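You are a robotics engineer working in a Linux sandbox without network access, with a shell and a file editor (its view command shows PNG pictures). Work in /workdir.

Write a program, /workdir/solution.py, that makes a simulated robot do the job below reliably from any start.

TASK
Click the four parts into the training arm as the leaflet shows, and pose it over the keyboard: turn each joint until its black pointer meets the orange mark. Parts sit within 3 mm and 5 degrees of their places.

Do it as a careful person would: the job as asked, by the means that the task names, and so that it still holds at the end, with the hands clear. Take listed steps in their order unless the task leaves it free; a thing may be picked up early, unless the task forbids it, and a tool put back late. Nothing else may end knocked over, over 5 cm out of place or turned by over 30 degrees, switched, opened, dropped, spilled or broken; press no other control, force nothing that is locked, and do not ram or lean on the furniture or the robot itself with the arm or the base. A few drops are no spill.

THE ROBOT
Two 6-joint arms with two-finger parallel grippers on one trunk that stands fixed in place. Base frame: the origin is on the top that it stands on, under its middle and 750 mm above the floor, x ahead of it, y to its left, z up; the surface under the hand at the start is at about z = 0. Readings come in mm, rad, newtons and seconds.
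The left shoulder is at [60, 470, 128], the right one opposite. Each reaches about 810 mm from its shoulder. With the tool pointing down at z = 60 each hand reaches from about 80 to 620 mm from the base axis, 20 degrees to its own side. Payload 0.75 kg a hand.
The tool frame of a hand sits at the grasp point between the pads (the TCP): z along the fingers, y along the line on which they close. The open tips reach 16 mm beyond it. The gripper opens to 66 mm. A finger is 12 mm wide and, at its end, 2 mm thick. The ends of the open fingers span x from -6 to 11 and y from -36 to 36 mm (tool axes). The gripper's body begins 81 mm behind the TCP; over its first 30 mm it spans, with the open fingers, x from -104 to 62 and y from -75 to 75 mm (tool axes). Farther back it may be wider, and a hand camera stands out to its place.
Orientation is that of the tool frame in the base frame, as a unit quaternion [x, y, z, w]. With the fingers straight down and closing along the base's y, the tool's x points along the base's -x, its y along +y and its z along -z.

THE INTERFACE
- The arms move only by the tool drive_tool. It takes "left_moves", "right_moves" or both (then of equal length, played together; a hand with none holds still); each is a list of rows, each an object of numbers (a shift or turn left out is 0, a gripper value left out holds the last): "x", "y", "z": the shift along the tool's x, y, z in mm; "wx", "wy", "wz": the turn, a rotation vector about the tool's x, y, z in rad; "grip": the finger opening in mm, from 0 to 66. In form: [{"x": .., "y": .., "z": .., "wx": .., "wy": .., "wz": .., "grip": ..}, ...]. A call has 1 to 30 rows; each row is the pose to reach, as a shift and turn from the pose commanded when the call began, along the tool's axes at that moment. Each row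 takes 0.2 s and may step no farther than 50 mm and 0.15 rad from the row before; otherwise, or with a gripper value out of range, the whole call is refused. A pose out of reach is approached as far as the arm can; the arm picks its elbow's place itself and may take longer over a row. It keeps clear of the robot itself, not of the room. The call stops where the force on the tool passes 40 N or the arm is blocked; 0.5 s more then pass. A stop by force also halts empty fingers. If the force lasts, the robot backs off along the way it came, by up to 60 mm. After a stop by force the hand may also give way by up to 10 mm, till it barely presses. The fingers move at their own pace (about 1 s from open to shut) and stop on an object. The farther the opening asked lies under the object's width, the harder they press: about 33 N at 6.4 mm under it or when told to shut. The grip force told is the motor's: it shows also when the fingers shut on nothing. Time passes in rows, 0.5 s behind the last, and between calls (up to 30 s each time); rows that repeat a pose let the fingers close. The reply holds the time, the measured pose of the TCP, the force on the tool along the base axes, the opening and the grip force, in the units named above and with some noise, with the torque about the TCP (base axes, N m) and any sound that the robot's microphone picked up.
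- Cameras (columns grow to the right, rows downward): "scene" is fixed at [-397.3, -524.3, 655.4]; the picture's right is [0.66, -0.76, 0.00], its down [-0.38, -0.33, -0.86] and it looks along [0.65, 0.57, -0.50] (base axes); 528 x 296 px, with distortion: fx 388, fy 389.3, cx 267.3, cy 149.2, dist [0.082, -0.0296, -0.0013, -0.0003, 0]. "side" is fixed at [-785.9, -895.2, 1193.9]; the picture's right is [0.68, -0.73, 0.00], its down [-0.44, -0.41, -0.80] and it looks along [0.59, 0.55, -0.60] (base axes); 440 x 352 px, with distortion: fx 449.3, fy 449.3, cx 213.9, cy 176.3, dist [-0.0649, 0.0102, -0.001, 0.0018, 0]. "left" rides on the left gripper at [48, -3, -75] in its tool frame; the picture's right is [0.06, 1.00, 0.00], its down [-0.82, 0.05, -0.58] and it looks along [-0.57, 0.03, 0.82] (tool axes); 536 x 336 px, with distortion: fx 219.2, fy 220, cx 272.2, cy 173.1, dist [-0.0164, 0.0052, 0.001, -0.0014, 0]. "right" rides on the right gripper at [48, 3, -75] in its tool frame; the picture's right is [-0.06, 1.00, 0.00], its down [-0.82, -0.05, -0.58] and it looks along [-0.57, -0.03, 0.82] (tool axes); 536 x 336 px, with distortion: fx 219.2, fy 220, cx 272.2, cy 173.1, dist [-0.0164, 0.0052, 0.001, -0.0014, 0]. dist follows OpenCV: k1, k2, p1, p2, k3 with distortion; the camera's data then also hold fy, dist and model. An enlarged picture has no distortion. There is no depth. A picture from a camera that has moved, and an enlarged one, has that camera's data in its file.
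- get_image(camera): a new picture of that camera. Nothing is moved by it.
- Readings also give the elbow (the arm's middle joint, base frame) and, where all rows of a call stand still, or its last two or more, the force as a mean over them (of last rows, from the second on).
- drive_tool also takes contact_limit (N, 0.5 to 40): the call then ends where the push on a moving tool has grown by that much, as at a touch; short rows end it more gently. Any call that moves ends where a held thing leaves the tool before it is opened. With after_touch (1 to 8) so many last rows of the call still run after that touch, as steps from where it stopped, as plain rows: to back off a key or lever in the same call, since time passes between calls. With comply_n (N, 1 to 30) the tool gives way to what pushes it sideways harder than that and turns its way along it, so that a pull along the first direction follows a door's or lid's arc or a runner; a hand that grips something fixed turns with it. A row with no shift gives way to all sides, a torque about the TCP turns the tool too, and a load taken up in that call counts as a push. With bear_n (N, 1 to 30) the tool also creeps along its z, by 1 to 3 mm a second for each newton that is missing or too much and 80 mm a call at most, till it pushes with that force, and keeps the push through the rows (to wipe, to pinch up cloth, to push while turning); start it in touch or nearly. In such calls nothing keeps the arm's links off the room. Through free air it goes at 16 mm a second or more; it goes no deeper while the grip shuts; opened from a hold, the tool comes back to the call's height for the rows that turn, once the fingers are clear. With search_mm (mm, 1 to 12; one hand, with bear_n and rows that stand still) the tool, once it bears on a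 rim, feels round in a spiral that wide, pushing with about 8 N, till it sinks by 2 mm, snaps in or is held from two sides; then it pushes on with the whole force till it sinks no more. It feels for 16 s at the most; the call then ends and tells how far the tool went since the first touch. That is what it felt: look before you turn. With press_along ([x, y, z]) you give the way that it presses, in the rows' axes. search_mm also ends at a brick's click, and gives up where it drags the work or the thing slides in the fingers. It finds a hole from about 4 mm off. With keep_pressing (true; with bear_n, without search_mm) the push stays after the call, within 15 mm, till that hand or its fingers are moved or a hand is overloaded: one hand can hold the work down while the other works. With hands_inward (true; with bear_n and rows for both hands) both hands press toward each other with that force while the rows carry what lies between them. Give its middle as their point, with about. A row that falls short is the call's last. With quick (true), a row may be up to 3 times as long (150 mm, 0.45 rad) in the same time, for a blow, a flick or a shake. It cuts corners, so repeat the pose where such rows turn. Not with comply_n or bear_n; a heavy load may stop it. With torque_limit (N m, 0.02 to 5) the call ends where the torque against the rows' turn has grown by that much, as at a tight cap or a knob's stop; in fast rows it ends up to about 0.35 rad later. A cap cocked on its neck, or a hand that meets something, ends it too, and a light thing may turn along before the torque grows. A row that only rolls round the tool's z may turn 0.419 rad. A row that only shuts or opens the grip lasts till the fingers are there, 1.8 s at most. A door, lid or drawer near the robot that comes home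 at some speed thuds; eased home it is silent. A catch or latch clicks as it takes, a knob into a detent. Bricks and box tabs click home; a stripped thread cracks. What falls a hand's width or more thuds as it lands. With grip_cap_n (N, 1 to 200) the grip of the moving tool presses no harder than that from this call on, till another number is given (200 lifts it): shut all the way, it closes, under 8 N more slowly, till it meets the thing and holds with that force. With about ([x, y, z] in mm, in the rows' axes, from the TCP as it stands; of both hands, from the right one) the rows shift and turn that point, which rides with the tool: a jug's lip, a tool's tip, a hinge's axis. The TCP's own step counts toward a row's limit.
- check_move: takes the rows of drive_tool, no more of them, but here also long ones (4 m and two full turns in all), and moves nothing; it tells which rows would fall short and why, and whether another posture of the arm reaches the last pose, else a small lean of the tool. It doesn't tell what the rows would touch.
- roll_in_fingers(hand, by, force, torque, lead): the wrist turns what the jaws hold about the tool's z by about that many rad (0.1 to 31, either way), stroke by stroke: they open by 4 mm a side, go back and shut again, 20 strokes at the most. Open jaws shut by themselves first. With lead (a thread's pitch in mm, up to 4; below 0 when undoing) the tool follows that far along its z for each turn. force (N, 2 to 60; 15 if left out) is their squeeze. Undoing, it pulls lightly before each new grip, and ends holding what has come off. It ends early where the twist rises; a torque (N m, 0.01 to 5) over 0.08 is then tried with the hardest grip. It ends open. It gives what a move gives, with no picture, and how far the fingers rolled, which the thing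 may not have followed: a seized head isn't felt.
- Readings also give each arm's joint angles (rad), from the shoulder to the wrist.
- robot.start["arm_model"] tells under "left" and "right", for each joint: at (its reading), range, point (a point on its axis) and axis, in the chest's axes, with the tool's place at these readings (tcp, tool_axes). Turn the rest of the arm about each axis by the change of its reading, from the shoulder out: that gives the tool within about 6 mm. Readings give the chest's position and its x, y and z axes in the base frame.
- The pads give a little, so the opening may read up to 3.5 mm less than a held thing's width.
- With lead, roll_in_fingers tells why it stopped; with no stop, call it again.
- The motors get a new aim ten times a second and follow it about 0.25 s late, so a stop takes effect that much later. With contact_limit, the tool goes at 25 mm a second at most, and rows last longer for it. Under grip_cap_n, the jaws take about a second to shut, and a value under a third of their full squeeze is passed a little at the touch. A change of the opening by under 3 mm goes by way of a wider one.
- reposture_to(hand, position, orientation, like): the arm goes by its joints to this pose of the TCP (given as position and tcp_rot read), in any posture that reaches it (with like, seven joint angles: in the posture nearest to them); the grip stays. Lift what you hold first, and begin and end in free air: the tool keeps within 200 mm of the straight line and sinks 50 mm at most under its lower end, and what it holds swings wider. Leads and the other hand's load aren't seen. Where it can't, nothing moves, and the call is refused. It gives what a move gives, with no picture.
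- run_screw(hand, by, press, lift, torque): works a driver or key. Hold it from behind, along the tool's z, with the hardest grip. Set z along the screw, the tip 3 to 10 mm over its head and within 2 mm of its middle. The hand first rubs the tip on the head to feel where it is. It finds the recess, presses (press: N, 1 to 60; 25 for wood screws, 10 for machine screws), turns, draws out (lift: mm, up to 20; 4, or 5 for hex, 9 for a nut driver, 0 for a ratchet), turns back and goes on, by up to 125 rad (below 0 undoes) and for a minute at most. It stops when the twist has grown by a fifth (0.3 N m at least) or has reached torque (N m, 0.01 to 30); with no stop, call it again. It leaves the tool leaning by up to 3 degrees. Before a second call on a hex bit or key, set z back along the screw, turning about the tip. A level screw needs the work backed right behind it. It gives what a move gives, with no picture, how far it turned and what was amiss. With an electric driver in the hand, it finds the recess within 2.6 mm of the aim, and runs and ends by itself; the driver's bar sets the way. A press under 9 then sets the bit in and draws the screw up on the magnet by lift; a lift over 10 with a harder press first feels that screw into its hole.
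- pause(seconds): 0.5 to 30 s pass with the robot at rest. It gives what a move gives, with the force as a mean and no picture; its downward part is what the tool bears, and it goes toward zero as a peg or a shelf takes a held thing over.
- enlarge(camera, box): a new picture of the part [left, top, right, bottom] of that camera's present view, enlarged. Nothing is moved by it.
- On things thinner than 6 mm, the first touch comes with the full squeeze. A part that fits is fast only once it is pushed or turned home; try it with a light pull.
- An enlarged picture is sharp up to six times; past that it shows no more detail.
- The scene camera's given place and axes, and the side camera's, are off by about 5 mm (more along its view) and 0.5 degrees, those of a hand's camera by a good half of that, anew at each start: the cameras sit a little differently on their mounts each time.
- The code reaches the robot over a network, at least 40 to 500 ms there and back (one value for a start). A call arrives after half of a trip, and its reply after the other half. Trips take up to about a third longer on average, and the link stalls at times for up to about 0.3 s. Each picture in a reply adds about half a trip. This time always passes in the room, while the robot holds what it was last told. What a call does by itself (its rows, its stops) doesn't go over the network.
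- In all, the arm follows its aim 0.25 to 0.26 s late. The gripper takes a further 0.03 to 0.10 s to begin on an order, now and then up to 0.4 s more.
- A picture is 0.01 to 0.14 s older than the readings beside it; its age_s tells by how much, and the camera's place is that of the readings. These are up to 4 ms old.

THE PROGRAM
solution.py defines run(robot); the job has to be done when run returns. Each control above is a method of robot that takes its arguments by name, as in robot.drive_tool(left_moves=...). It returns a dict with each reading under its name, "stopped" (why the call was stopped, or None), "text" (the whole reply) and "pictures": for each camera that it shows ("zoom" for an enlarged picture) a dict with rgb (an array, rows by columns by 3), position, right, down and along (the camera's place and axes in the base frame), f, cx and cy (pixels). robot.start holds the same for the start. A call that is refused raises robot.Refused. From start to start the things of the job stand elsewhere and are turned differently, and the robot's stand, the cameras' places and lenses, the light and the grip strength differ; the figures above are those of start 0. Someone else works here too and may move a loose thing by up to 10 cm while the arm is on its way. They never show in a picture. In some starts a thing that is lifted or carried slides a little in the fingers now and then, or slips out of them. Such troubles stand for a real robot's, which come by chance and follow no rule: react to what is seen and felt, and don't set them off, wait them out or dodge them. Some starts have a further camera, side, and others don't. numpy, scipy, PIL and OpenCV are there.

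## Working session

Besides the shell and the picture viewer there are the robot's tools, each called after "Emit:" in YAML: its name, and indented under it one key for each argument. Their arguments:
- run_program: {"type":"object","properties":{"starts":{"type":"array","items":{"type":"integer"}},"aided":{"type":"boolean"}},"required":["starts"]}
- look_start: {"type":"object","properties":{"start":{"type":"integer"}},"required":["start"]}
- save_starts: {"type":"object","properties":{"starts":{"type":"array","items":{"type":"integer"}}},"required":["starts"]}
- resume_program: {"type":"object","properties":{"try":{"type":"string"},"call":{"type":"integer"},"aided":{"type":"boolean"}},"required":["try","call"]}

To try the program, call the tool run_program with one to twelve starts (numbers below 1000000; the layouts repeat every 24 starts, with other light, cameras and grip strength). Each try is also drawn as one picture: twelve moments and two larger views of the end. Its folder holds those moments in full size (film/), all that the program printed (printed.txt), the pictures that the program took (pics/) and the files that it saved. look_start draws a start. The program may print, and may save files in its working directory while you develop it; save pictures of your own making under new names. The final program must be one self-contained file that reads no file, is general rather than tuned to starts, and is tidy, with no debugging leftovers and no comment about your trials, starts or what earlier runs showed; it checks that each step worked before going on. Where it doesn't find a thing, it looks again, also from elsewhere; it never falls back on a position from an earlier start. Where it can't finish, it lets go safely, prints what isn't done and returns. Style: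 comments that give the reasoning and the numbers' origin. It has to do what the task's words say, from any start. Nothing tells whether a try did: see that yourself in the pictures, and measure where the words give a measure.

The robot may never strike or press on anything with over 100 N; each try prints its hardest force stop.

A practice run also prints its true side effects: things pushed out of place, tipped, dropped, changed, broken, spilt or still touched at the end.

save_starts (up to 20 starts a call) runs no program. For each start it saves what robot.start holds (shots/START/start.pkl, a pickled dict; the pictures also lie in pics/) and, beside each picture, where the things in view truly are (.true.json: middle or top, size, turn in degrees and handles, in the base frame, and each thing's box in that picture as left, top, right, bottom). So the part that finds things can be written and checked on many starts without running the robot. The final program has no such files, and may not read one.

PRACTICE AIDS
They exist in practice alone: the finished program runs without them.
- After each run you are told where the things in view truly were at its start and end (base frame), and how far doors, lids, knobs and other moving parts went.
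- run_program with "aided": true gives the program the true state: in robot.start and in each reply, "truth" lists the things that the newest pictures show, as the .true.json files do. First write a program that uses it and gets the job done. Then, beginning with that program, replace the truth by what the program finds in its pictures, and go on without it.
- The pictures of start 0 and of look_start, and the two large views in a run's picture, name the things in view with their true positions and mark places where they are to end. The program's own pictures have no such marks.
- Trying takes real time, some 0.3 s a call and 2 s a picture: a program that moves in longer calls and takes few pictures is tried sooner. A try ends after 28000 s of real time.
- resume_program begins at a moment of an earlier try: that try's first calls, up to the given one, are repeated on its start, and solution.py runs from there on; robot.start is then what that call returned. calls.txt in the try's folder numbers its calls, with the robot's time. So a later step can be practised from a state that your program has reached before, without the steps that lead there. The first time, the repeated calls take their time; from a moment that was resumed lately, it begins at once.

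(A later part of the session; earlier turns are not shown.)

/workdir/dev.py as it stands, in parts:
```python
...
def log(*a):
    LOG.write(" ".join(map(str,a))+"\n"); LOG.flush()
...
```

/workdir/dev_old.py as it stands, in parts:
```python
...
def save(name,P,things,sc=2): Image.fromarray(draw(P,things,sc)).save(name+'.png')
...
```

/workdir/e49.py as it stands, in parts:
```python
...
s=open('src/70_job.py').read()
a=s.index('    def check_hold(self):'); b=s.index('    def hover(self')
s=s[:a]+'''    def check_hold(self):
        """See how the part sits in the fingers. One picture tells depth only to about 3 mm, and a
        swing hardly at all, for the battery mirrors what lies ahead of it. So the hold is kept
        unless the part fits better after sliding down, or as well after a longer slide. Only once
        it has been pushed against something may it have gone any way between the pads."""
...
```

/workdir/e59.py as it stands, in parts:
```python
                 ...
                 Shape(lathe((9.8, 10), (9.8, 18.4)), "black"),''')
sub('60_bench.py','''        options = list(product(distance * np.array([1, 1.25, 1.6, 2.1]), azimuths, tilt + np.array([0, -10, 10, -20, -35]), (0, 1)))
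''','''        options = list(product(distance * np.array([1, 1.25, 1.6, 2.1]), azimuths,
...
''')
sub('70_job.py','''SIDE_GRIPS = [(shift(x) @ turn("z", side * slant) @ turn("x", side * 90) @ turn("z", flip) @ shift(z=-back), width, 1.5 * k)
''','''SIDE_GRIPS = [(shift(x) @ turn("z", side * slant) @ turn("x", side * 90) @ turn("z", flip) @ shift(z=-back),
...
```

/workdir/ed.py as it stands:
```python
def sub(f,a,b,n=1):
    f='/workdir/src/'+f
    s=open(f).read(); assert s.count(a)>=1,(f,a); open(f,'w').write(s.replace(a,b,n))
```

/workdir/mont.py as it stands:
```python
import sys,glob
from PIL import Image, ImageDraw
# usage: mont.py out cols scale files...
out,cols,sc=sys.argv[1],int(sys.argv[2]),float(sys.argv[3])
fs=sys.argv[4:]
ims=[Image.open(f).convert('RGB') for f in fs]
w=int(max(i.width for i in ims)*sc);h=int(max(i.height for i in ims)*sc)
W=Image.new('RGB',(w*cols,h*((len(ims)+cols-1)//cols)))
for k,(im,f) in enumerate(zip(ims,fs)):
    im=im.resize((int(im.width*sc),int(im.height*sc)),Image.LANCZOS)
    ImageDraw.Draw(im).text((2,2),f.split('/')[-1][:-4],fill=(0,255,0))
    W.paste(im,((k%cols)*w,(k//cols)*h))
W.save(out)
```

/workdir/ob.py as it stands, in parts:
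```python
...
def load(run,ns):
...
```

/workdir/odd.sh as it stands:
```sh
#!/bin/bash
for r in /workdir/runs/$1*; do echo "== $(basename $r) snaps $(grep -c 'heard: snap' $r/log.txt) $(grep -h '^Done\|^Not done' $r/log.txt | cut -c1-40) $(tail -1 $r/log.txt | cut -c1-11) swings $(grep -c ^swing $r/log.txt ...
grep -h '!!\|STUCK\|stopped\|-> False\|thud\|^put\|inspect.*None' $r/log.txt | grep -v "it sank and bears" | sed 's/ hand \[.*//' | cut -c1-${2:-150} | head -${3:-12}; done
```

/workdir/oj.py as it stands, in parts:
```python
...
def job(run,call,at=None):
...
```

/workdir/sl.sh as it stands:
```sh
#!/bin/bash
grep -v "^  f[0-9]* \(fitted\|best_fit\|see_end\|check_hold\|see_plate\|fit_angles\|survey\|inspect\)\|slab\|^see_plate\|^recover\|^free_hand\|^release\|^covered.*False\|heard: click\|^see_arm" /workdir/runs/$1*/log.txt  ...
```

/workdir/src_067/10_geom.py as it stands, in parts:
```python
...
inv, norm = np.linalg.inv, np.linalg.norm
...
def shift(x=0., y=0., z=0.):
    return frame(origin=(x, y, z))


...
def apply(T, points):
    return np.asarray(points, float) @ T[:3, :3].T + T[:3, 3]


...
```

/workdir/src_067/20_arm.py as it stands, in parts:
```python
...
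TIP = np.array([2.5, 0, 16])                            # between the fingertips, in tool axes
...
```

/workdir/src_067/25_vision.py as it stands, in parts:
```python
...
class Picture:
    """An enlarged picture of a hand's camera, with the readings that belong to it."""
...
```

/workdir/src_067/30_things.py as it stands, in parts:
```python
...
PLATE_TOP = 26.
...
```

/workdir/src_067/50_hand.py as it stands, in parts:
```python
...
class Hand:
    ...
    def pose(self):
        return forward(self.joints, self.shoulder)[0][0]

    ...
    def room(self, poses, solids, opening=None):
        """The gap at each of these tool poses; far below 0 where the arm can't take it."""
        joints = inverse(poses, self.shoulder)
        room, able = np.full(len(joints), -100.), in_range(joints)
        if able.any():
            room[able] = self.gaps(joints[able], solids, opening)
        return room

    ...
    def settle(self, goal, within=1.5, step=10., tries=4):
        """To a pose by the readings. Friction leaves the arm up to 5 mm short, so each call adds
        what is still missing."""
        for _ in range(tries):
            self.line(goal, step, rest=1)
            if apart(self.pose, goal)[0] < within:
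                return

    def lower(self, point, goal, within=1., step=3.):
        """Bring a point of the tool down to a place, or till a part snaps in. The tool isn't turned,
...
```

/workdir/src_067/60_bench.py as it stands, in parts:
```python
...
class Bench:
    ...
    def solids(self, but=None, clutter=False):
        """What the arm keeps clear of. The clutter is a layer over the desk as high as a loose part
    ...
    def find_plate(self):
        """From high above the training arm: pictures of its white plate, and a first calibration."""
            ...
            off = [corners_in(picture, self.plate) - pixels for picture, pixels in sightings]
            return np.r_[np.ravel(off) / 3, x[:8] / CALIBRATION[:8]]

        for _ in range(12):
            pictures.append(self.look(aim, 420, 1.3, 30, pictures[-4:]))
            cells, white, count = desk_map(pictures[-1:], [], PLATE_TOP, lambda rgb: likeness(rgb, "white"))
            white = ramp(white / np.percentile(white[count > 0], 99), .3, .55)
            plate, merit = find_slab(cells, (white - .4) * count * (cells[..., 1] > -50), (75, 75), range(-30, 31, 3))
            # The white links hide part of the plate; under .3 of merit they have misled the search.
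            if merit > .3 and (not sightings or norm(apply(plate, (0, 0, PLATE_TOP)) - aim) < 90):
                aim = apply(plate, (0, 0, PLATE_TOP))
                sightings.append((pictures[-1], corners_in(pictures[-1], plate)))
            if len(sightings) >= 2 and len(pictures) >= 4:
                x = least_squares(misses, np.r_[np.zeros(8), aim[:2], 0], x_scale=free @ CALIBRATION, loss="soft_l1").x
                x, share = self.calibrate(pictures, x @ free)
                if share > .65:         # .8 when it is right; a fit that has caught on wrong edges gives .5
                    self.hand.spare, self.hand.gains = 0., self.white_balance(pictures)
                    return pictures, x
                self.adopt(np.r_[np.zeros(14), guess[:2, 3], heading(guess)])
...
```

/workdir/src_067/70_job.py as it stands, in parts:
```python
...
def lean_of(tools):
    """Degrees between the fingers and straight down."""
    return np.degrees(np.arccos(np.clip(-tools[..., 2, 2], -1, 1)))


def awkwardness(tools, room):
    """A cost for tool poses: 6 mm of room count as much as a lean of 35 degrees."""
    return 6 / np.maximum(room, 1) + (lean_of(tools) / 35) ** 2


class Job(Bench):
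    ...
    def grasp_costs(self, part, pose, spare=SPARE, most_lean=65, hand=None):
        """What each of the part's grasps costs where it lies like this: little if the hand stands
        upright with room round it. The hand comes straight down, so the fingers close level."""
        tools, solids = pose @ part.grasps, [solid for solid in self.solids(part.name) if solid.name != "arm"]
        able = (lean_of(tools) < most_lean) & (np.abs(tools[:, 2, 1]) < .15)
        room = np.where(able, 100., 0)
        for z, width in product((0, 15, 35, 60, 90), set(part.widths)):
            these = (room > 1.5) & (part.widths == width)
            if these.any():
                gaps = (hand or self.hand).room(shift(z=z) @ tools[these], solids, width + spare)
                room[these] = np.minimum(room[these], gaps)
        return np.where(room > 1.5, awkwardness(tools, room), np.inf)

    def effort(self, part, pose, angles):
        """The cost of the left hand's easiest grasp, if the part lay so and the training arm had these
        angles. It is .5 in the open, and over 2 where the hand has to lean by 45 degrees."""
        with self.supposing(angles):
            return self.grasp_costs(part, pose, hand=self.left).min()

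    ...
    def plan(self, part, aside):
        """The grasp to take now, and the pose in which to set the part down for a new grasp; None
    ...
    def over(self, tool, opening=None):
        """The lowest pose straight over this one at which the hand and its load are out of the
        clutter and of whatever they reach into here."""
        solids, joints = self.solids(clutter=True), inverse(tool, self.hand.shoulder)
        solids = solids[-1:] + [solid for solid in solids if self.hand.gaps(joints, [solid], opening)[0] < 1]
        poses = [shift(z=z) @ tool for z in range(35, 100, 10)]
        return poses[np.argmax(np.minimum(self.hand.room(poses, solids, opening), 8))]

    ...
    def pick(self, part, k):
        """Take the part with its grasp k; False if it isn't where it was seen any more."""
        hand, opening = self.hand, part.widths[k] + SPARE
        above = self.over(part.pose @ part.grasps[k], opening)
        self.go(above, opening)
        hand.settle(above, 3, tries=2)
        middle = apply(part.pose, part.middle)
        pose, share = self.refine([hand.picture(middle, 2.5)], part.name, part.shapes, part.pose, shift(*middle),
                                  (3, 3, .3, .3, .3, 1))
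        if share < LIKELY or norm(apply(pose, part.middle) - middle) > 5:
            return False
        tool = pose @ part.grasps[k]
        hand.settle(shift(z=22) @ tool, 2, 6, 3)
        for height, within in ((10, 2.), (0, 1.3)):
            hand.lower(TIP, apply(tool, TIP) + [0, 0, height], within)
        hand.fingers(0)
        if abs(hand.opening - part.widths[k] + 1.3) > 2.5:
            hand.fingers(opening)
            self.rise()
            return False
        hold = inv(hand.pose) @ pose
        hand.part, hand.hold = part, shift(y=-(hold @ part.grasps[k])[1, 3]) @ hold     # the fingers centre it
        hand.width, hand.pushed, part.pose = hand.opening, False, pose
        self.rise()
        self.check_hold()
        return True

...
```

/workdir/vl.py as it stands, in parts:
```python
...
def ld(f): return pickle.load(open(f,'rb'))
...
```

Emit:
run_program:
  starts: [3001,3005,3006,3003]
  aided: true

```text
start 3001: the program ran to its end; ended at 911 s after 400 calls; force stops 0; side effects: none; picture: runs/068_start3001/film.png
truly, at the start (base frame, mm): battery pack middle [85.0, 19.0, 18.0], turned 80.0 degrees; radio receiver middle [311.0, 175.0, 25.0], turned 167.0 degrees; signal lamp middle [261.0, 154.0, 16.0], turned -104.0 degrees; stylus middle [306.0, 90.0, 63.0], turned 1.0 degrees; training arm elbow middle [192.0, 326.0, 163.0], turned to 45.0 degrees (shut -75.0, open 45.0); training arm wrist middle [192.0, 398.0, 132.0], turned to -37.0 degrees (shut -75.0, open 75.0); training arm shoulder middle [192.0, 264.0, 196.0], turned to 2.5 degrees (shut -30.0, open 75.0); twenty-four volt fan middle [425.0, -430.0, 13.0], turned -71.0 degrees; twenty-four volt fan rotor middle [425.0, -430.0, 11.0],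 turned to -0.0 degrees (shut 0.0, open 360.0); left alt key middle [461.0, 406.0, 20.0], slid to -0.0 (shut 0.0, open 4.0); left system key middle [460.0, 430.0, 20.0], slid to -0.0 (shut 0.0, open 4.0); left control key middle [460.0, 456.0, 20.0], slid to -0.0 (shut 0.0, open 4.0); letter z key middle [480.0, 419.0, 22.0], slid to -0.0 (shut 0.0, open 4.0); letter x key middle [480.0, 400.0, 22.0], slid to -0.0 (shut 0.0, open 4.0); left shift key middle [479.0, 450.0, 22.0], slid to -0.0 (shut 0.0, open 4.0); letter c key middle [480.0, 381.0, 22.0], slid to -0.0 (shut 0.0, open 4.0)
truly, at the end (base frame, mm): battery pack middle [120.0, 296.0, 32.0], turned -91.0 degrees; radio receiver middle [120.0, 218.0, 39.0], turned 89.0 degrees; signal lamp middle [465.0, 333.0, 145.0], turned -165.0 degrees; stylus middle [492.0, 340.0, 121.0], turned 24.0 degrees; training arm wrist middle [464.0, 333.0, 129.0], turned to -14.8 degrees (shut -75.0, open 75.0); training arm elbow middle [385.0, 312.0, 138.0], turned to -44.6 degrees (shut -75.0, open 45.0); training arm shoulder middle [273.0, 281.0, 147.0], turned to 60.7 degrees (shut -30.0, open 75.0); twenty-four volt fan middle [425.0, -430.0, 13.0], turned -71.0 degrees; twenty-four volt fan rotor middle [425.0, -430.0, 11.0], turned to -0.0 degrees (shut 0.0, open 360.0); left alt key middle [461.0, 406.0, 20.0], slid to -0.0 (shut 0.0, open 4.0); letter x key middle [480.0, 400.0, 22.0], slid to -0.0 (shut 0.0, open 4.0); letter c key middle [480.0, 381.0, 22.0], slid to -0.0 (shut 0.0, open 4.0); letter z key middle [480.0, 419.0, 22.0], slid to -0.0 (shut 0.0, open 4.0); left system key middle [460.0, 430.0, 20.0], slid to -0.0 (shut 0.0, open 4.0); letter d key middle [499.0, 391.0, 23.0], slid to -0.0 (shut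 0.0, open 4.0); letter s key middle [499.0, 410.0, 23.0], slid to -0.0 (shut 0.0, open 4.0)
truly, parts that move: training arm elbow turns from -75 (shut) to 45 (open) degrees: 45 at the start, -45.2 to 45 on the way, -44.6 at the end; training arm wrist turns from -75 (shut) to 75 (open) degrees: -37 at the start, -39.6 to -14.8 on the way, -14.8 at the end; training arm shoulder turns from -30 (shut) to 75 (open) degrees: 2.5 at the start, 2.3 to 60.7 on the way, 60.7 at the end; twenty-four volt fan rotor turns from 0 (shut) to 360 (open) degrees: -0 at the start, -0 to -0 on the way, -0 at the end; left alt key slides from 0 (shut) to 4 (open) mm: -0 at the start, -0 to -0 on the way, -0 at the end; left system key slides from 0 (shut) to 4 (open) mm: -0 at the start, -0 to -0 on the way, -0 at the end; left control key slides from 0 (shut) to 4 (open) mm: -0 at the start, -0 to -0 on the way, -0 at the end; letter z key slides from 0 (shut) to 4 (open) mm: -0 at the start, -0 to -0 on the way, -0 at the end

start 3005: the program ran to its end; ended at 1088 s after 468 calls; force stops 0; side effects: none; picture: runs/068_start3005/film.png
truly, at the start (base frame, mm): battery pack middle [158.0, 72.0, 25.0], turned -5.0 degrees; radio receiver middle [198.0, -23.0, 25.0], turned 128.0 degrees; signal lamp middle [389.0, -41.0, 16.0], turned 128.0 degrees; stylus middle [340.0, 57.0, 63.0], turned -5.0 degrees; usb stick middle [372.0, -192.0, 154.0], turned -177.0 degrees; training arm shoulder middle [192.0, 210.0, 196.0], turned to 0.0 degrees (shut -30.0, open 75.0); eject button middle [388.0, -222.0, 255.0], slid to -0.0 (shut 0.0, open 1.0); computer power button middle [387.0, -197.0, 317.0], slid to -0.0 (shut 0.0, open 1.0); training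 arm elbow middle [192.0, 274.0, 166.0], turned to 45.0 degrees (shut -75.0, open 45.0); disc tray middle [451.0, -214.0, 262.0], slid to 0.0 (shut 0.0, open 130.0); right mouse button middle [318.0, -73.0, 23.0], slid to -0.0 (shut 0.0, open 1.0); scroll wheel middle [325.0, -59.0, 22.0], turned to -0.0 degrees (shut 0.0, open 360.0); left mouse button middle [322.0, -44.0, 23.0], slid to -0.0 (shut 0.0, open 1.0); mouse middle [295.0, -55.0, 18.0], turned -98.0 degrees; training arm wrist middle [192.0, 348.0, 145.0], turned to -45.0 degrees (shut -75.0, open 75.0); training arm turret middle [192.0, 210.0, 68.0], turned to 90.0 degrees (shut -45.0, open 135.0)
truly, at the end (base frame, mm): battery pack middle [120.0, 246.0, 32.0], turned -90.0 degrees; radio receiver middle [120.0, 168.0, 39.0], turned -90.0 degrees; signal lamp middle [465.0, 283.0, 144.0], turned -76.0 degrees; stylus middle [492.0, 290.0, 121.0], turned -65.0 degrees; training arm wrist middle [464.0, 283.0, 129.0], turned to -14.9 degrees (shut -75.0, open 75.0); training arm elbow middle [385.0, 262.0, 138.0], turned to -44.3 degrees (shut -75.0, open 45.0); training arm shoulder middle [273.0, 232.0, 147.0], turned to 60.6 degrees (shut -30.0, open 75.0); training arm leaflet middle [265.0, -285.0, 115.0], turned -90.0 degrees; left alt key middle [461.0, 356.0, 20.0], slid to -0.0 (shut 0.0, open 4.0); letter x key middle [480.0, 350.0, 22.0], slid to -0.0 (shut 0.0, open 4.0); letter z key middle [480.0, 369.0, 22.0], slid to -0.0 (shut 0.0, open 4.0); left system key middle [460.0, 380.0, 20.0], slid to -0.0 (shut 0.0, open 4.0); letter c key middle [481.0, 331.0, 22.0], slid to -0.0 (shut 0.0, open 4.0); letter s key middle [499.0, 360.0, 23.0], slid to -0.0 (shut 0.0, open 4.0); letter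 d key middle [499.0, 340.0, 23.0], slid to -0.0 (shut 0.0, open 4.0); letter v key middle [481.0, 311.0, 22.0], slid to -0.0 (shut 0.0, open 4.0)
truly, parts that move: training arm shoulder turns from -30 (shut) to 75 (open) degrees: 0 at the start, 0 to 60.7 on the way, 60.6 at the end; eject button slides from 0 (shut) to 1 (open) mm: -0 at the start, -0 to -0 on the way, -0 at the end; computer power button slides from 0 (shut) to 1 (open) mm: -0 at the start, -0 to -0 on the way, -0 at the end; training arm elbow turns from -75 (shut) to 45 (open) degrees: 45 at the start, -44.6 to 45 on the way, -44.3 at the end; disc tray slides from 0 (shut) to 130 (open) mm: 0 at the start, 0 to 0 on the way, 0 at the end; right mouse button slides from 0 (shut) to 1 (open) mm: -0 at the start, -0 to -0 on the way, -0 at the end; scroll wheel turns from 0 (shut) to 360 (open) degrees: -0 at the start, -0 to -0 on the way, -0 at the end; left mouse button slides from 0 (shut) to 1 (open) mm: -0 at the start, -0 to -0 on the way, -0 at the end

start 3006: the program ran to its end; ended at 921 s after 495 calls; force stops 0; side effects: none; picture: runs/068_start3006/film.png
truly, at the start (base frame, mm): battery pack middle [114.0, -48.0, 18.0], turned -50.0 degrees; radio receiver middle [386.0, 34.0, 25.0], turned -119.0 degrees; signal lamp middle [335.0, 118.0, 16.0], turned -100.0 degrees; stylus middle [320.0, 43.0, 63.0], turned -1.0 degrees; usb stick middle [372.0, -192.0, 154.0], turned -177.0 degrees; training arm shoulder middle [192.0, 210.0, 196.0], turned to 0.0 degrees (shut -30.0, open 75.0); left mouse button middle [322.0, -44.0, 23.0], slid to -0.0 (shut 0.0, open 1.0); training arm elbow middle [192.0, 274.0, 166.0], turned to 45.0 degrees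 (shut -75.0, open 45.0); scroll wheel middle [325.0, -59.0, 22.0], turned to -0.0 degrees (shut 0.0, open 360.0); right mouse button middle [318.0, -73.0, 23.0], slid to -0.0 (shut 0.0, open 1.0); disc tray middle [451.0, -214.0, 262.0], slid to 0.0 (shut 0.0, open 130.0); mouse middle [295.0, -55.0, 18.0], turned -98.0 degrees; training arm wrist middle [192.0, 348.0, 145.0], turned to -45.0 degrees (shut -75.0, open 75.0); keypad point key middle [469.0, 21.0, 20.0], slid to -0.0 (shut 0.0, open 4.0); keypad enter key middle [479.0, 2.0, 21.0], slid to -0.0 (shut 0.0, open 4.0); keypad zero key middle [468.0, 49.0, 20.0], slid to -0.0 (shut 0.0, open 4.0)
truly, at the end (base frame, mm): battery pack middle [120.0, 246.0, 32.0], turned 90.0 degrees; radio receiver middle [120.0, 168.0, 39.0], turned 90.0 degrees; signal lamp middle [465.0, 283.0, 149.0], turned -165.0 degrees; stylus middle [492.0, 290.0, 127.0], turned 22.0 degrees; training arm leaflet middle [265.0, -285.0, 115.0], turned -90.0 degrees; usb stick middle [372.0, -192.0, 154.0], turned -177.0 degrees; training arm shoulder middle [272.0, 231.0, 148.0], turned to 59.7 degrees (shut -30.0, open 75.0); usb stick middle [330.0, -441.0, 8.0], turned -22.0 degrees; disc tray middle [451.0, -214.0, 262.0], slid to 0.0 (shut 0.0, open 130.0); blank disc middle [275.0, -550.0, 10.0], turned -90.0 degrees; training arm elbow middle [385.0, 261.0, 142.0], turned to -44.5 degrees (shut -75.0, open 45.0); disc holder middle [275.0, -550.0, 10.0], turned -90.0 degrees; training arm wrist middle [464.0, 282.0, 133.0], turned to -14.8 degrees (shut -75.0, open 75.0); twenty-four volt fan middle [425.0, -480.0, 13.0], turned -71.0 degrees; twenty-four volt fan rotor middle [425.0, -480.0, 11.0], turned to -0.0 degrees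 (shut 0.0, open 360.0); insulating tape middle [265.0, -655.0, 10.0], turned -90.0 degrees
truly, parts that move: training arm shoulder turns from -30 (shut) to 75 (open) degrees: 0 at the start, 0 to 62.9 on the way, 59.7 at the end; left mouse button slides from 0 (shut) to 1 (open) mm: -0 at the start, -0 to -0 on the way, -0 at the end; training arm elbow turns from -75 (shut) to 45 (open) degrees: 45 at the start, -44.8 to 45 on the way, -44.5 at the end; scroll wheel turns from 0 (shut) to 360 (open) degrees: -0 at the start, -0 to -0 on the way, -0 at the end; right mouse button slides from 0 (shut) to 1 (open) mm: -0 at the start, -0 to -0 on the way, -0 at the end; disc tray slides from 0 (shut) to 130 (open) mm: 0 at the start, 0 to 0 on the way, 0 at the end; training arm wrist turns from -75 (shut) to 75 (open) degrees: -45 at the start, -45.1 to -14.8 on the way, -14.8 at the end; keypad point key slides from 0 (shut) to 4 (open) mm: -0 at the start, -0 to -0 on the way, -0 at the end

start 3003: the program ran to its end; ended at 3062 s after 1352 calls; force stops 0; side effects: none; picture: runs/068_start3003/film.png
truly, at the start (base frame, mm): battery pack middle [154.0, -9.0, 25.0], turned 2.0 degrees; radio receiver middle [321.0, 142.0, 25.0], turned 67.0 degrees; signal lamp middle [203.0, -105.0, 16.0], turned -101.0 degrees; stylus middle [336.0, -2.0, 63.0], turned 2.0 degrees; training arm elbow middle [192.0, 224.0, 166.0], turned to 45.0 degrees (shut -75.0, open 45.0); training arm shoulder middle [192.0, 160.0, 196.0], turned to 0.0 degrees (shut -30.0, open 75.0); training arm wrist middle [192.0, 298.0, 145.0], turned to -45.0 degrees (shut -75.0, open 75.0); left mouse button middle [322.0, -94.0, 23.0], slid to -0.0 (shut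 0.0, open 1.0); scroll wheel middle [325.0, -109.0, 22.0], turned to -0.0 degrees (shut 0.0, open 360.0); right mouse button middle [318.0, -123.0, 23.0], slid to -0.0 (shut 0.0, open 1.0); mouse middle [295.0, -105.0, 18.0], turned -98.0 degrees; arm kit rack middle [236.0, -6.0, 40.0], turned 2.0 degrees; training arm turret middle [192.0, 160.0, 68.0], turned to 90.0 degrees (shut -45.0, open 135.0); disc tray middle [451.0, -264.0, 262.0], slid to 0.0 (shut 0.0, open 130.0); space key middle [462.0, 240.0, 20.0], slid to -0.0 (shut 0.0, open 4.0); left alt key middle [461.0, 306.0, 20.0], slid to -0.0 (shut 0.0, open 4.0)
truly, at the end (base frame, mm): battery pack middle [120.0, 192.0, 38.0], turned -90.0 degrees; radio receiver middle [120.0, 118.0, 39.0], turned -90.0 degrees; signal lamp middle [203.0, -105.0, 16.0], turned -101.0 degrees; stylus middle [336.0, -2.0, 63.0], turned 1.0 degrees; training arm elbow middle [192.0, 224.0, 166.0], turned to 45.0 degrees (shut -75.0, open 45.0); training arm wrist middle [192.0, 298.0, 145.0], turned to -45.0 degrees (shut -75.0, open 75.0); training arm shoulder middle [192.0, 160.0, 196.0], turned to 0.0 degrees (shut -30.0, open 75.0); training arm leaflet middle [265.0, -335.0, 115.0], turned -90.0 degrees; eject button middle [388.0, -272.0, 255.0], slid to -0.0 (shut 0.0, open 1.0); usb stick middle [372.0, -242.0, 154.0], turned -177.0 degrees; training arm turret middle [192.0, 160.0, 68.0], turned to 90.0 degrees (shut -45.0, open 135.0); disc tray middle [451.0, -264.0, 262.0], slid to 0.0 (shut 0.0, open 130.0); training arm middle [170.0, 160.0, 13.0], turned -90.0 degrees; usb stick middle [330.0, -491.0, 8.0], turned -22.0 degrees; blank disc middle [275.0, -600.0, 10.0], turned -90.0 degrees; disc holder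 middle [275.0, -600.0, 10.0], turned -90.0 degrees
truly, parts that move: training arm elbow turns from -75 (shut) to 45 (open) degrees: 45 at the start, 45 to 45 on the way, 45 at the end; training arm shoulder turns from -30 (shut) to 75 (open) degrees: 0 at the start, 0 to 0 on the way, 0 at the end; training arm wrist turns from -75 (shut) to 75 (open) degrees: -45 at the start, -45 to -45 on the way, -45 at the end; left mouse button slides from 0 (shut) to 1 (open) mm: -0 at the start, -0 to -0 on the way, -0 at the end; scroll wheel turns from 0 (shut) to 360 (open) degrees: -0 at the start, -0 to -0 on the way, -0 at the end; right mouse button slides from 0 (shut) to 1 (open) mm: -0 at the start, -0 to -0 on the way, -0 at the end; training arm turret turns from -45 (shut) to 135 (open) degrees: 90 at the start, 90 to 90 on the way, 90 at the end; disc tray slides from 0 (shut) to 130 (open) mm: 0 at the start, 0 to 0 on the way, 0 at the end
```

```bash
cd /workdir; ./odd.sh 068 170 14; ./sl.sh 068_start3003 200 110 | sed -n 30,110p
```

```text
== 068_start3001 snaps 4 Done. real 1142 s swings 4 surveys 1
covered(signal) c137-137 t386 -> False
covered(signal) c227-227 t573 -> False
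covered(stylus) c306-306 t727 -> False
== 068_start3003 snaps 1 Not done: clicking in the battery pack;  real 3697 s swings 0 surveys 1
   ** t315.5 stopped stopped in row 3 (left hand): the held thing left the tool; the commanded pose is now the measured one
press_in(battery, [0. 0. 0.] y180.0 t0.0) c125-127 t316 STUCK the left arm was stopped: stopped in row 3 (left hand): the held thing left the tool; the commanded pose is 
calibrate_right(battery) c147-173 t426 STUCK the training arm's plate isn't to be seen
get_at(battery) c146-173 t426 STUCK the training arm's plate isn't to be seen
inspect(battery) c185-189 t460 -> None
calibrate_right(battery) c190-216 t517 STUCK the training arm's plate isn't to be seen
get_at(battery) c189-216 t517 STUCK the training arm's plate isn't to be seen
inspect(battery) c228-232 t553 -> None
calibrate_right(battery) c233-259 t611 STUCK the training arm's plate isn't to be seen
get_at(battery) c232-259 t611 STUCK the training arm's plate isn't to be seen
inspect(battery) c271-275 t648 -> None
calibrate_right(battery) c276-302 t705 STUCK the training arm's plate isn't to be seen
get_at(battery) c275-302 t705 STUCK the training arm's plate isn't to be seen
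inspect(battery) c317-321 t749 -> None
== 068_start3005 snaps 4 Done. real 1393 s swings 4 surveys 1
covered(signal) c166-166 t448 -> False
covered(signal) c250-250 t633 -> False
put([245.1 381.7   0. ] y-30.0 t0.0) c265-279 t702 -> None
covered(signal) c288-288 t731 -> False
covered(stylus) c379-379 t903 -> False
== 068_start3006 snaps 4 Done. real 1237 s swings 5 surveys 1
   !! c124 short 21 mm 2.6 deg; q0 [-1.36, 0.6, 1.38, -0.25, 1.05, -1.95] goal [-1.36, 0.52, 1.28, -0.23, 1.22, -2.0] now [-1.36, 0.55, 1.3, -0.24, 1.22, -1.98] 
covered(signal) c141-141 t340 -> False
covered(signal) c224-224 t495 -> False
covered(stylus) c310-310 t626 -> False
inspect(stylus) c366-372 t724 -> None
covered(stylus) c372-372 t724 -> False
inspect(radio) c104-110 t286 -> 0.77
persist(., radio) c85-110 t286 -> None
plan(battery, False) c110-110 t286 -> (67, None)
  f105 pick 0.72 [0.26, -0.74, -0.51, -0.02, 0.02, 0.3] [37]
check_hold() c124-125 t309 -> None [-4.1  0.  34.7] y90.1 t164.8
pick(battery, 67) c110-125 t309 -> True
   ** t315.5 row 3 (left hand): the held thing left the tool; the commanded pose is now the measured one
press_in(battery, [0. 0. 0.] y180.0 t0.0) c125-127 t316 STUCK the left arm was stopped: stopped in row 3 (left hand): the held thing left the tool; the commanded pose is now the measured one
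identify(battery, [124.3 194.3  44. ]) c139-146 t366 -> True [123.6 184.2  21.5] y89.4 t17.7 | pack [120.0, 192.0, 38.0][-90.0, 17]
change_to(.) c146-147 t373 -> None
calibrate_right(battery) c147-173 t426 STUCK the training arm's plate isn't to be seen
get_at(battery) c146-173 t426 STUCK the training arm's plate isn't to be seen
change_to(.) c174-176 t434 -> None
inspect(battery) c185-189 t460 -> None
change_to(.) c189-190 t465 -> None
calibrate_right(battery) c190-216 t517 STUCK the training arm's plate isn't to be seen
get_at(battery) c189-216 t517 STUCK the training arm's plate isn't to be seen
change_to(.) c217-219 t525 -> None
inspect(battery) c228-232 t553 -> None
change_to(.) c232-233 t558 -> None
calibrate_right(battery) c233-259 t611 STUCK the training arm's plate isn't to be seen
get_at(battery) c232-259 t611 STUCK the training arm's plate isn't to be seen
change_to(.) c260-262 t619 -> None
inspect(battery) c271-275 t648 -> None
change_to(.) c275-276 t653 -> None
calibrate_right(battery) c276-302 t705 STUCK the training arm's plate isn't to be seen
get_at(battery) c275-302 t705 STUCK the training arm's plate isn't to be seen
change_to(.) c303-305 t713 -> None
inspect(battery) c317-321 t749 -> None
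change_to(.) c321-322 t754 -> None
calibrate_right(battery) c322-348 t807 STUCK the training arm's plate isn't to be seen
get_at(battery) c321-348 t807 STUCK the training arm's plate isn't to be seen
change_to(.) c349-351 t815 -> None
inspect(battery) c363-367 t852 -> None
change_to(.) c367-369 t859 -> None
calibrate_right(battery) c369-395 t911 STUCK the training arm's plate isn't to be seen
get_at(battery) c367-395 t911 STUCK the training arm's plate isn't to be seen
change_to(.) c396-398 t919 -> None
inspect(battery) c409-413 t955 -> None
change_to(.) c413-414 t960 -> None
calibrate_right(battery) c414-440 t1012 STUCK the training arm's plate isn't to be seen
get_at(battery) c413-440 t1012 STUCK the training arm's plate isn't to be seen
change_to(.) c441-443 t1020 -> None
inspect(battery) c452-456 t1048 -> None
change_to(.) c456-457 t1053 -> None
calibrate_right(battery) c457-483 t1105 STUCK the training arm's plate isn't to be seen
get_at(battery) c456-483 t1105 STUCK the training arm's plate isn't to be seen
change_to(.) c484-486 t1113 -> None
inspect(battery) c494-498 t1138 -> None
change_to(.) c498-499 t1143 -> None
calibrate_right(battery) c499-527 t1203 STUCK the training arm's plate isn't to be seen
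get_at(battery) c498-527 t1203 STUCK the training arm's plate isn't to be seen
change_to(.) c528-530 t1211 -> None
inspect(battery) c542-546 t1248 -> None
change_to(.) c546-548 t1256 -> None
calibrate_right(battery) c548-574 t1306 STUCK the training arm's plate isn't to be seen
get_at(battery) c546-574 t1306 STUCK the training arm's plate isn't to be seen
change_to(.) c575-577 t1314 -> None
inspect(battery) c589-593 t1352 -> None
change_to(.) c593-595 t1359 -> None
calibrate_right(battery) c595-623 t1421 STUCK the training arm's plate isn't to be seen
get_at(battery) c593-623 t1421 STUCK the training arm's plate isn't to be seen
change_to(.) c624-626 t1429 -> None
inspect(battery) c638-642 t1467 -> None
change_to(.) c642-643 t1472 -> None
calibrate_right(battery) c643-669 t1526 STUCK the training arm's plate isn't to be seen
get_at(battery) c642-669 t1526 STUCK the training arm's plate isn't to be seen
change_to(.) c670-672 t1534 -> None
inspect(battery) c684-688 t1571 -> None
change_to(.) c688-689 t1576 -> None
calibrate_right(battery) c689-715 t1628 STUCK the training arm's plate isn't to be seen
get_at(battery) c688-715 t1628 STUCK the training arm's plate isn't to be seen
change_to(.) c716-718 t1637 -> None
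persist(., battery) c110-726 t1655 STUCK the training arm's plate isn't to be seen
inspect(battery) c727-731 t1665 -> None
change_to(.) c731-732 t1670 -> None
calibrate_right(battery) c732-758 t1721 STUCK the training arm's plate isn't to be seen
get_at(battery) c731-758 t1721 STUCK the training arm's plate isn't to be seen
change_to(.) c759-761 t1729 -> None
inspect(battery) c770-774 t1758 -> None
change_to(.) c774-775 t1763 -> None
```

```bash
cd /workdir; L=runs/068_start3003/log.txt; n=$(grep -n "change_to(.) c146" $L | cut -d: -f1); sed -n "$n,+26p" $L | cut -c1-150; grep "calibrate 0" $L | awk '{print $3}' | sort | uniq -c | tr '\n' ' '; ls runs/068_start3003/state*
```

```text
change_to(.) c146-147 t373 -> None hand [ 170.3 -402.1  301.2] y179.7 t179.2 g65.9
  slab ([186. 159.   0.] y3.0 t0.0, 0.29)
  slab ([186. 141.   0.] y0.0 t0.0, 0.30)
  slab ([186. 156.   0.] y0.0 t0.0, 0.30)
  slab ([186. 141.   0.] y0.0 t0.0, 0.30)
  slab ([180. 156.   0.] y3.0 t0.0, 0.29)
  slab ([186. 156.   0.] y0.0 t0.0, 0.29)
  slab ([183. 144.   0.] y0.0 t0.0, 0.27)
  slab ([186. 159.   0.] y3.0 t0.0, 0.29)
  slab ([186. 141.   0.] y0.0 t0.0, 0.30)
  slab ([186. 156.   0.] y0.0 t0.0, 0.29)
  slab ([186. 159.   0.] y3.0 t0.0, 0.29)
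  slab ([183. 144.   0.] y3.0 t0.0, 0.28)
calibrate_right(battery) c147-173 t426 STUCK the training arm's plate isn't to be seen
get_at(battery) c146-173 t426 STUCK the training arm's plate isn't to be seen
free_hand() c173-174 t427 -> None hand [271.6 -10.5 297.6] y-60.8 t153.9 g65.9
change_to(.) c174-176 t434 -> None hand [171.8 401.1 300.6] y179.2 t179.5 g66.0
  f173 see_plate 0.95 [-0.66, -0.03, -0.0, 0.0, -0.0, -0.1] [58, 59]
see_plate() c176-181 t445 -> None [173.7 158.9   0. ] y-0.2 t0.0
  f174 fit_angles 0.72 [90.16, 0.17, 44.76, -44.79] [60, 61]
see_arm() c181-185 t452 -> None [ 90.2   0.2  44.8 -44.8] | elbow [45.0] shoulder [0.0] wrist [-45.0] turret [90.0] leaflet [265.0, -335.0, 115.0][-90
recover() c173-185 t452 -> None hand [127.8 301.8 319.6] y135.0 t153.4 g66.0
  f175 inspect 0.93 [0.24, -5.18, 6.3, -16.95, 1.31, 0.04] [62, 63]
  f176 inspect 0.93 [-0.01, 0.02, -0.07, 0.0, -0.0, -0.0] [62]
  f177 inspect 0.94 [0.04, -0.03, 0.01, -0.0, 0.0, 0.0] [63]
inspect(battery) c185-189 t460 -> None hand [ 81.7 186.2 107.2] y-166.4 t148.4 g66.0
change_to(.) c189-190 t465 -> None hand [ 169.5 -400.3  300.7] y-180.0 t179.8 g65.9
      1 0.81       1 0.82       1 0.83       1 0.85 runs/068_start3003/state1031.pkl
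runs/068_start3003/state1035.pkl
runs/068_start3003/state1039.pkl
runs/068_start3003/state104.pkl
runs/068_start3003/state1074.pkl
runs/068_start3003/state1081.pkl
runs/068_start3003/state1085.pkl
runs/068_start3003/state110.pkl
runs/068_start3003/state1122.pkl
runs/068_start3003/state1129.pkl
runs/068_start3003/state1133.pkl
runs/068_start3003/state1171.pkl
runs/068_start3003/state1175.pkl
runs/068_start3003/state1179.pkl
runs/068_start3003/state1213.pkl
runs/068_start3003/state1219.pkl
runs/068_start3003/state1223.pkl
runs/068_start3003/state1259.pkl
runs/068_start3003/state1263.pkl
runs/068_start3003/state1267.pkl
runs/068_start3003/state1302.pkl
runs/068_start3003/state1306.pkl
runs/068_start3003/state1310.pkl
runs/068_start3003/state1347.pkl
runs/068_start3003/state135.pkl
runs/068_start3003/state146.pkl
runs/068_start3003/state181.pkl
runs/068_start3003/state185.pkl
runs/068_start3003/state189.pkl
runs/068_start3003/state224.pkl
runs/068_start3003/state228.pkl
runs/068_start3003/state232.pkl
runs/068_start3003/state267.pkl
runs/068_start3003/state271.pkl
runs/068_start3003/state275.pkl
runs/068_start3003/state310.pkl
runs/068_start3003/state317.pkl
runs/068_start3003/state321.pkl
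runs/068_start3003/state356.pkl
runs/068_start3003/state363.pkl
runs/068_start3003/state367.pkl
runs/068_start3003/state402.pkl
runs/068_start3003/state409.pkl
runs/068_start3003/state413.pkl
runs/068_start3003/state448.pkl
runs/068_start3003/state452.pkl
runs/068_start3003/state456.pkl
runs/068_start3003/state490.pkl
runs/068_start3003/state494.pkl
runs/068_start3003/state498.pkl
runs/068_start3003/state535.pkl
runs/068_start3003/state542.pkl
runs/068_start3003/state546.pkl
runs/068_start3003/state582.pkl
runs/068_start3003/state589.pkl
runs/068_start3003/state593.pkl
runs/068_start3003/state631.pkl
runs/068_start3003/state638.pkl
runs/068_start3003/state642.pkl
runs/068_start3003/state677.pkl
runs/068_start3003/state684.pkl
runs/068_start3003/state688.pkl
runs/068_start3003/state722.pkl
runs/068_start3003/state727.pkl
runs/068_start3003/state731.pkl
runs/068_start3003/state766.pkl
runs/068_start3003/state770.pkl
runs/068_start3003/state774.pkl
runs/068_start3003/state808.pkl
runs/068_start3003/state815.pkl
runs/068_start3003/state819.pkl
runs/068_start3003/state85.pkl
runs/068_start3003/state855.pkl
runs/068_start3003/state862.pkl
runs/068_start3003/state866.pkl
runs/068_start3003/state900.pkl
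runs/068_start3003/state904.pkl
runs/068_start3003/state908.pkl
runs/068_start3003/state945.pkl
runs/068_start3003/state949.pkl
runs/068_start3003/state953.pkl
runs/068_start3003/state988.pkl
runs/068_start3003/state992.pkl
runs/068_start3003/state996.pkl
```

```bash
cd /workdir; python3 - <<'E'
import glob,re,pickle,numpy as np
from PIL import Image
for r in sorted(glob.glob('runs/05[1569]*')+glob.glob('runs/068*')):
    try: L=open(r+'/log.txt').read().split('get_bearings')[0]
    except: continue
    m=re.findall(r'slab \(\[(.*?)\] y(\S+) t0.0, (\S+)\)',L)
    if m: print(r[5:],' '.join(x[2] for x in m),end=' | ')
ims=[pickle.load(open('runs/068_start3003/p%03d.pkl'%n,'rb'))['shot']['rgb'] for n in (1,2,46,47,48,49)]
Image.fromarray(np.vstack([np.hstack([np.pad(i,((0,336-i.shape[0]),(0,536-i.shape[1]),(0,0))) for i in ims[k:k+3]]) for k in (0,3)])).save('v/a.png')
E
python3 mont.py v/b.png 1 1 runs/068_start3003/f175_inspect.jpg
```

```text
051_start12 0.19 0.35 0.31 0.26 | 051_start2000 0.22 0.37 0.28 0.23 0.39 | 051_start2001 0.36 0.38 0.27 0.35 | 051_start2002 0.24 0.38 0.34 0.26 | 051_start2004 0.22 0.38 0.34 0.27 | 051_start23 0.21 0.38 0.32 0.23 | 051_start61 0.20 0.35 0.40 0.27 | 055_start2007 0.22 0.34 0.29 0.21 0.39 | 055_start2009 0.23 0.39 0.33 0.26 | 055_start2010 0.20 0.38 0.38 0.24 | 055_start2013 0.23 0.39 0.37 0.25 | 055_start2014 0.24 0.35 0.37 0.25 | 056_start2016 0.19 0.37 0.31 0.24 | 056_start2017 0.23 0.35 0.37 0.26 | 056_start2018 0.26 0.35 0.26 0.37 | 056_start2019 0.21 0.38 0.27 0.18 0.39 | 056_start2020 0.20 0.36 0.32 0.26 | 056_start2021 0.24 0.39 0.33 0.26 | 056_start2022 0.22 0.39 0.36 0.23 | 056_start2023 0.24 0.38 0.37 0.28 | 056_start2024 0.21 0.36 0.27 0.20 0.35 | 056_start2025 0.32 0.39 0.35 0.27 | 059_start2027 0.20 0.41 0.41 0.30 |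 059_start2028 0.22 0.38 0.34 0.28 | 059_start2029 0.24 0.37 0.35 0.28 | 059_start2030 0.24 0.33 0.33 0.25 | 059_start2031 0.21 0.33 0.28 0.21 0.38 | 059_start2032 0.18 0.31 0.32 0.22 | 059_start2034 0.21 0.40 0.32 0.24 | 059_start2036 0.24 0.33 0.31 0.24 | 059_start2037 0.26 0.40 0.36 0.30 | 059_start2038 0.25 0.37 0.38 0.27 | 068_start3001 0.25 0.34 0.35 0.32 | 068_start3003 0.22 0.38 0.28 0.23 0.40 | 068_start3005 0.22 0.38 0.32 0.26 | 068_start3006 0.21 0.39 0.36 0.23 | 
```

View /workdir/v/a.png

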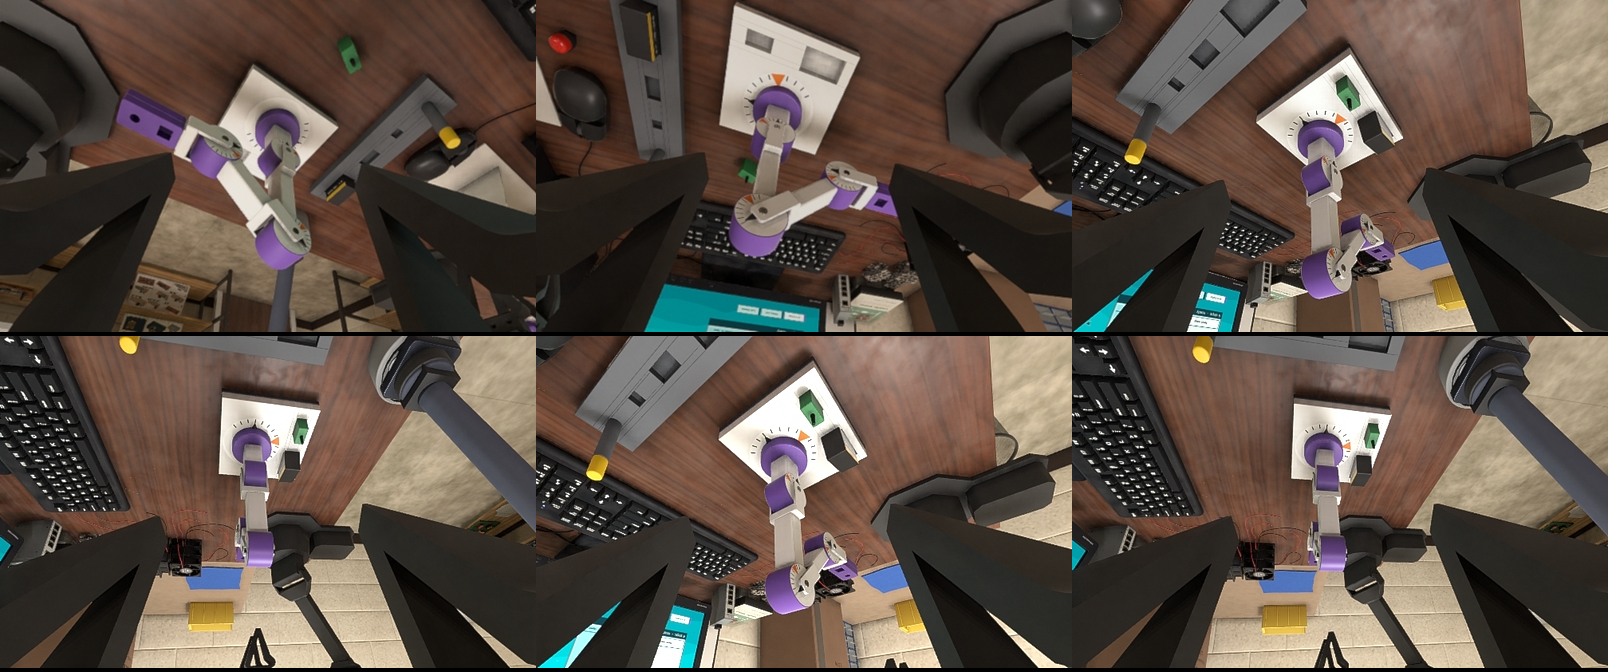

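View /workdir/v/b.png

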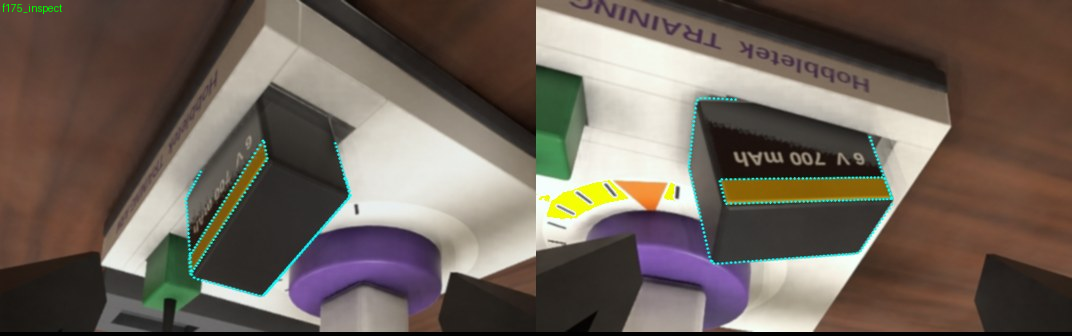

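```bash
cd /workdir; cat > q24.py <<'E'
from oj import *
b=job('068_start3003',189); p=b.parts[1]; print(p.pose,p.lost,p.seated)
tools=p.pose@p.grasps; S=[s for s in b.solids(p.name) if s.name!='arm']
for w in set(p.widths):
    m=(p.widths==w)&(lean_of(tools)<65)&(np.abs(tools[:,2,1])<.6)
    if not m.any(): continue
    for spare in (12,8):
        r=np.min([b.hand.room(shift(z=z)@tools[m],S,w+spare) for z in (0,15,35,60,90)],axis=0); k=np.flatnonzero(m)[r.argmax()]
        print(w,spare,m.sum(),'tilt %.2f'%tools[k,2,1],'best room %.1f lean %.0f'%(r.max(),lean_of(tools[k])),{s.name:round(float(b.hand.room(tools[k],[s],w+spare)[0]),1) for s in S if b.hand.room(tools[k],[s],w+spare)[0]<8})
E
python3 q24.py
```

```text
[[ -0.    -1.     0.02 123.67]
 [  0.96   0.01   0.29 184.58]
 [ -0.29   0.02   0.96  21.08]
 [  0.     0.     0.     1.  ]] False False
50 12 104 tilt 0.29 best room 3.4 lean 25 {'plate': 3.4}
50 8 104 tilt 0.29 best room 4.0 lean 25 {'plate': 4.0}
28 12 52 tilt -0.02 best room -0.7 lean 53 {'plate': 5.5, 'turret': 7.3, 'upper link': 3.3, 'rack': 3.1}
28 8 52 tilt -0.02 best room 1.3 lean 53 {'plate': 5.5, 'turret': 4.7, 'upper link': 4.9, 'rack': 3.1}
```

```bash
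cd /workdir; cat > e60.py <<'E'
from ed import sub
sub('70_job.py','''def awkwardness(tools, room):''','''def raised(tools, height):
    """Tool poses at this height on the way up from a grasp. If the part is askew, the first 35 mm
    go square to the line of closing, so that each finger keeps to its side of it."""
    across, tools = tools[..., :3, 1], shift(z=height) @ tools
    tools[..., :3, 3] -= min(height, 35) * across[..., 2:] * across
    return tools


def awkwardness(tools, room):''')
sub('70_job.py','''        upright with room round it. The hand comes straight down, so the fingers close level."""
''','''        upright with room round it. A round part can always be taken with the fingers closing level;
        a box that has fallen against an edge may need them tilted."""
''')
sub('70_job.py','''        able = (lean_of(tools) < most_lean) & (np.abs(tools[:, 2, 1]) < .15)
''','''        tilt = np.abs(tools[:, 2, 1])
        able = (lean_of(tools) < most_lean) & (tilt < (.15 if part.on_end else .6))
''')
sub('70_job.py','''.room(shift(z=z) @ tools[these], solids, width + spare)''','''.room(raised(tools[these], z), solids, width + spare)''')
sub('70_job.py','''        return np.where(room > 1.5, awkwardness(tools, room), np.inf)''','''        return np.where(room > 1.5, awkwardness(tools, room) + 10 * tilt ** 2, np.inf)''')
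sub('70_job.py','''        above = self.over(part.pose @ part.grasps[k], opening)''','''        above = self.over(shift(z=-35) @ raised(part.pose @ part.grasps[k], 35), opening)''')
sub('70_job.py','''        hand.settle(shift(z=22) @ tool, 2, 6, 3)''','''        hand.settle(raised(tool, 22), 2, 6, 3)''')
sub('70_job.py','''hand.lower(TIP, apply(tool, TIP) + [0, 0, height], within)''','''hand.lower(TIP, apply(raised(tool, height), TIP), within)''')
sub('60_bench.py','''            # The white links hide part of the plate; under .3 of merit they have misled the search.
            if merit > .3 and (not sightings or norm(apply(plate, (0, 0, PLATE_TOP)) - aim) < 90):
''','''            # The white links hide part of the plate; under .3 of merit they may have misled the search.
            # Dull light or parts in its sockets lower the merit too, so less will do as the views add up.
            needed = min(.3, .34 - .01 * len(pictures))
            if merit > needed and (not sightings or norm(apply(plate, (0, 0, PLATE_TOP)) - aim) < 90):
''')
E
python3 e60.py; cat > q25.py <<'E'
from oj import *
b=job('068_start3003',189); p=b.parts[1]
print('effort',b.effort(p,p.pose,b.angles)); k,s=b.plan(p,False); print(k,s,p.widths[k],lean_of(p.pose@p.grasps[k]))
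b.hand,b.other=b.right,b.left; h=b.hand; N=iter(range(46,58))
d=ld('runs/068_start3003/p046.pkl'); h.told_shoulder=h.shoulder=d['told']; h.mount=h.told_mount=d['mount']; h.offsets=d['offsets']
def look(*a):
    d=ld('runs/068_start3003/p%03d.pkl'%next(N)); h.read=d['read']; h.opening=d['opening']; return Picture(d['shot'],h)
b.look=look; c=b.calibrate
def cal(P,x):
    r=c(P,x); print(len(P),r[1],r[0]); return r
b.calibrate=cal
b.find_plate()
E
python3 q25.py
```

```text
effort 3.12961517705015
80 None 50 25.035174864138117
7 0.73973626 [ -0.9    0.    -0.     0.     0.     0.03  -0.01   0.03   2.49  -3.38   6.2    0.     0.    -0.   164.9  160.96   0.63]
```

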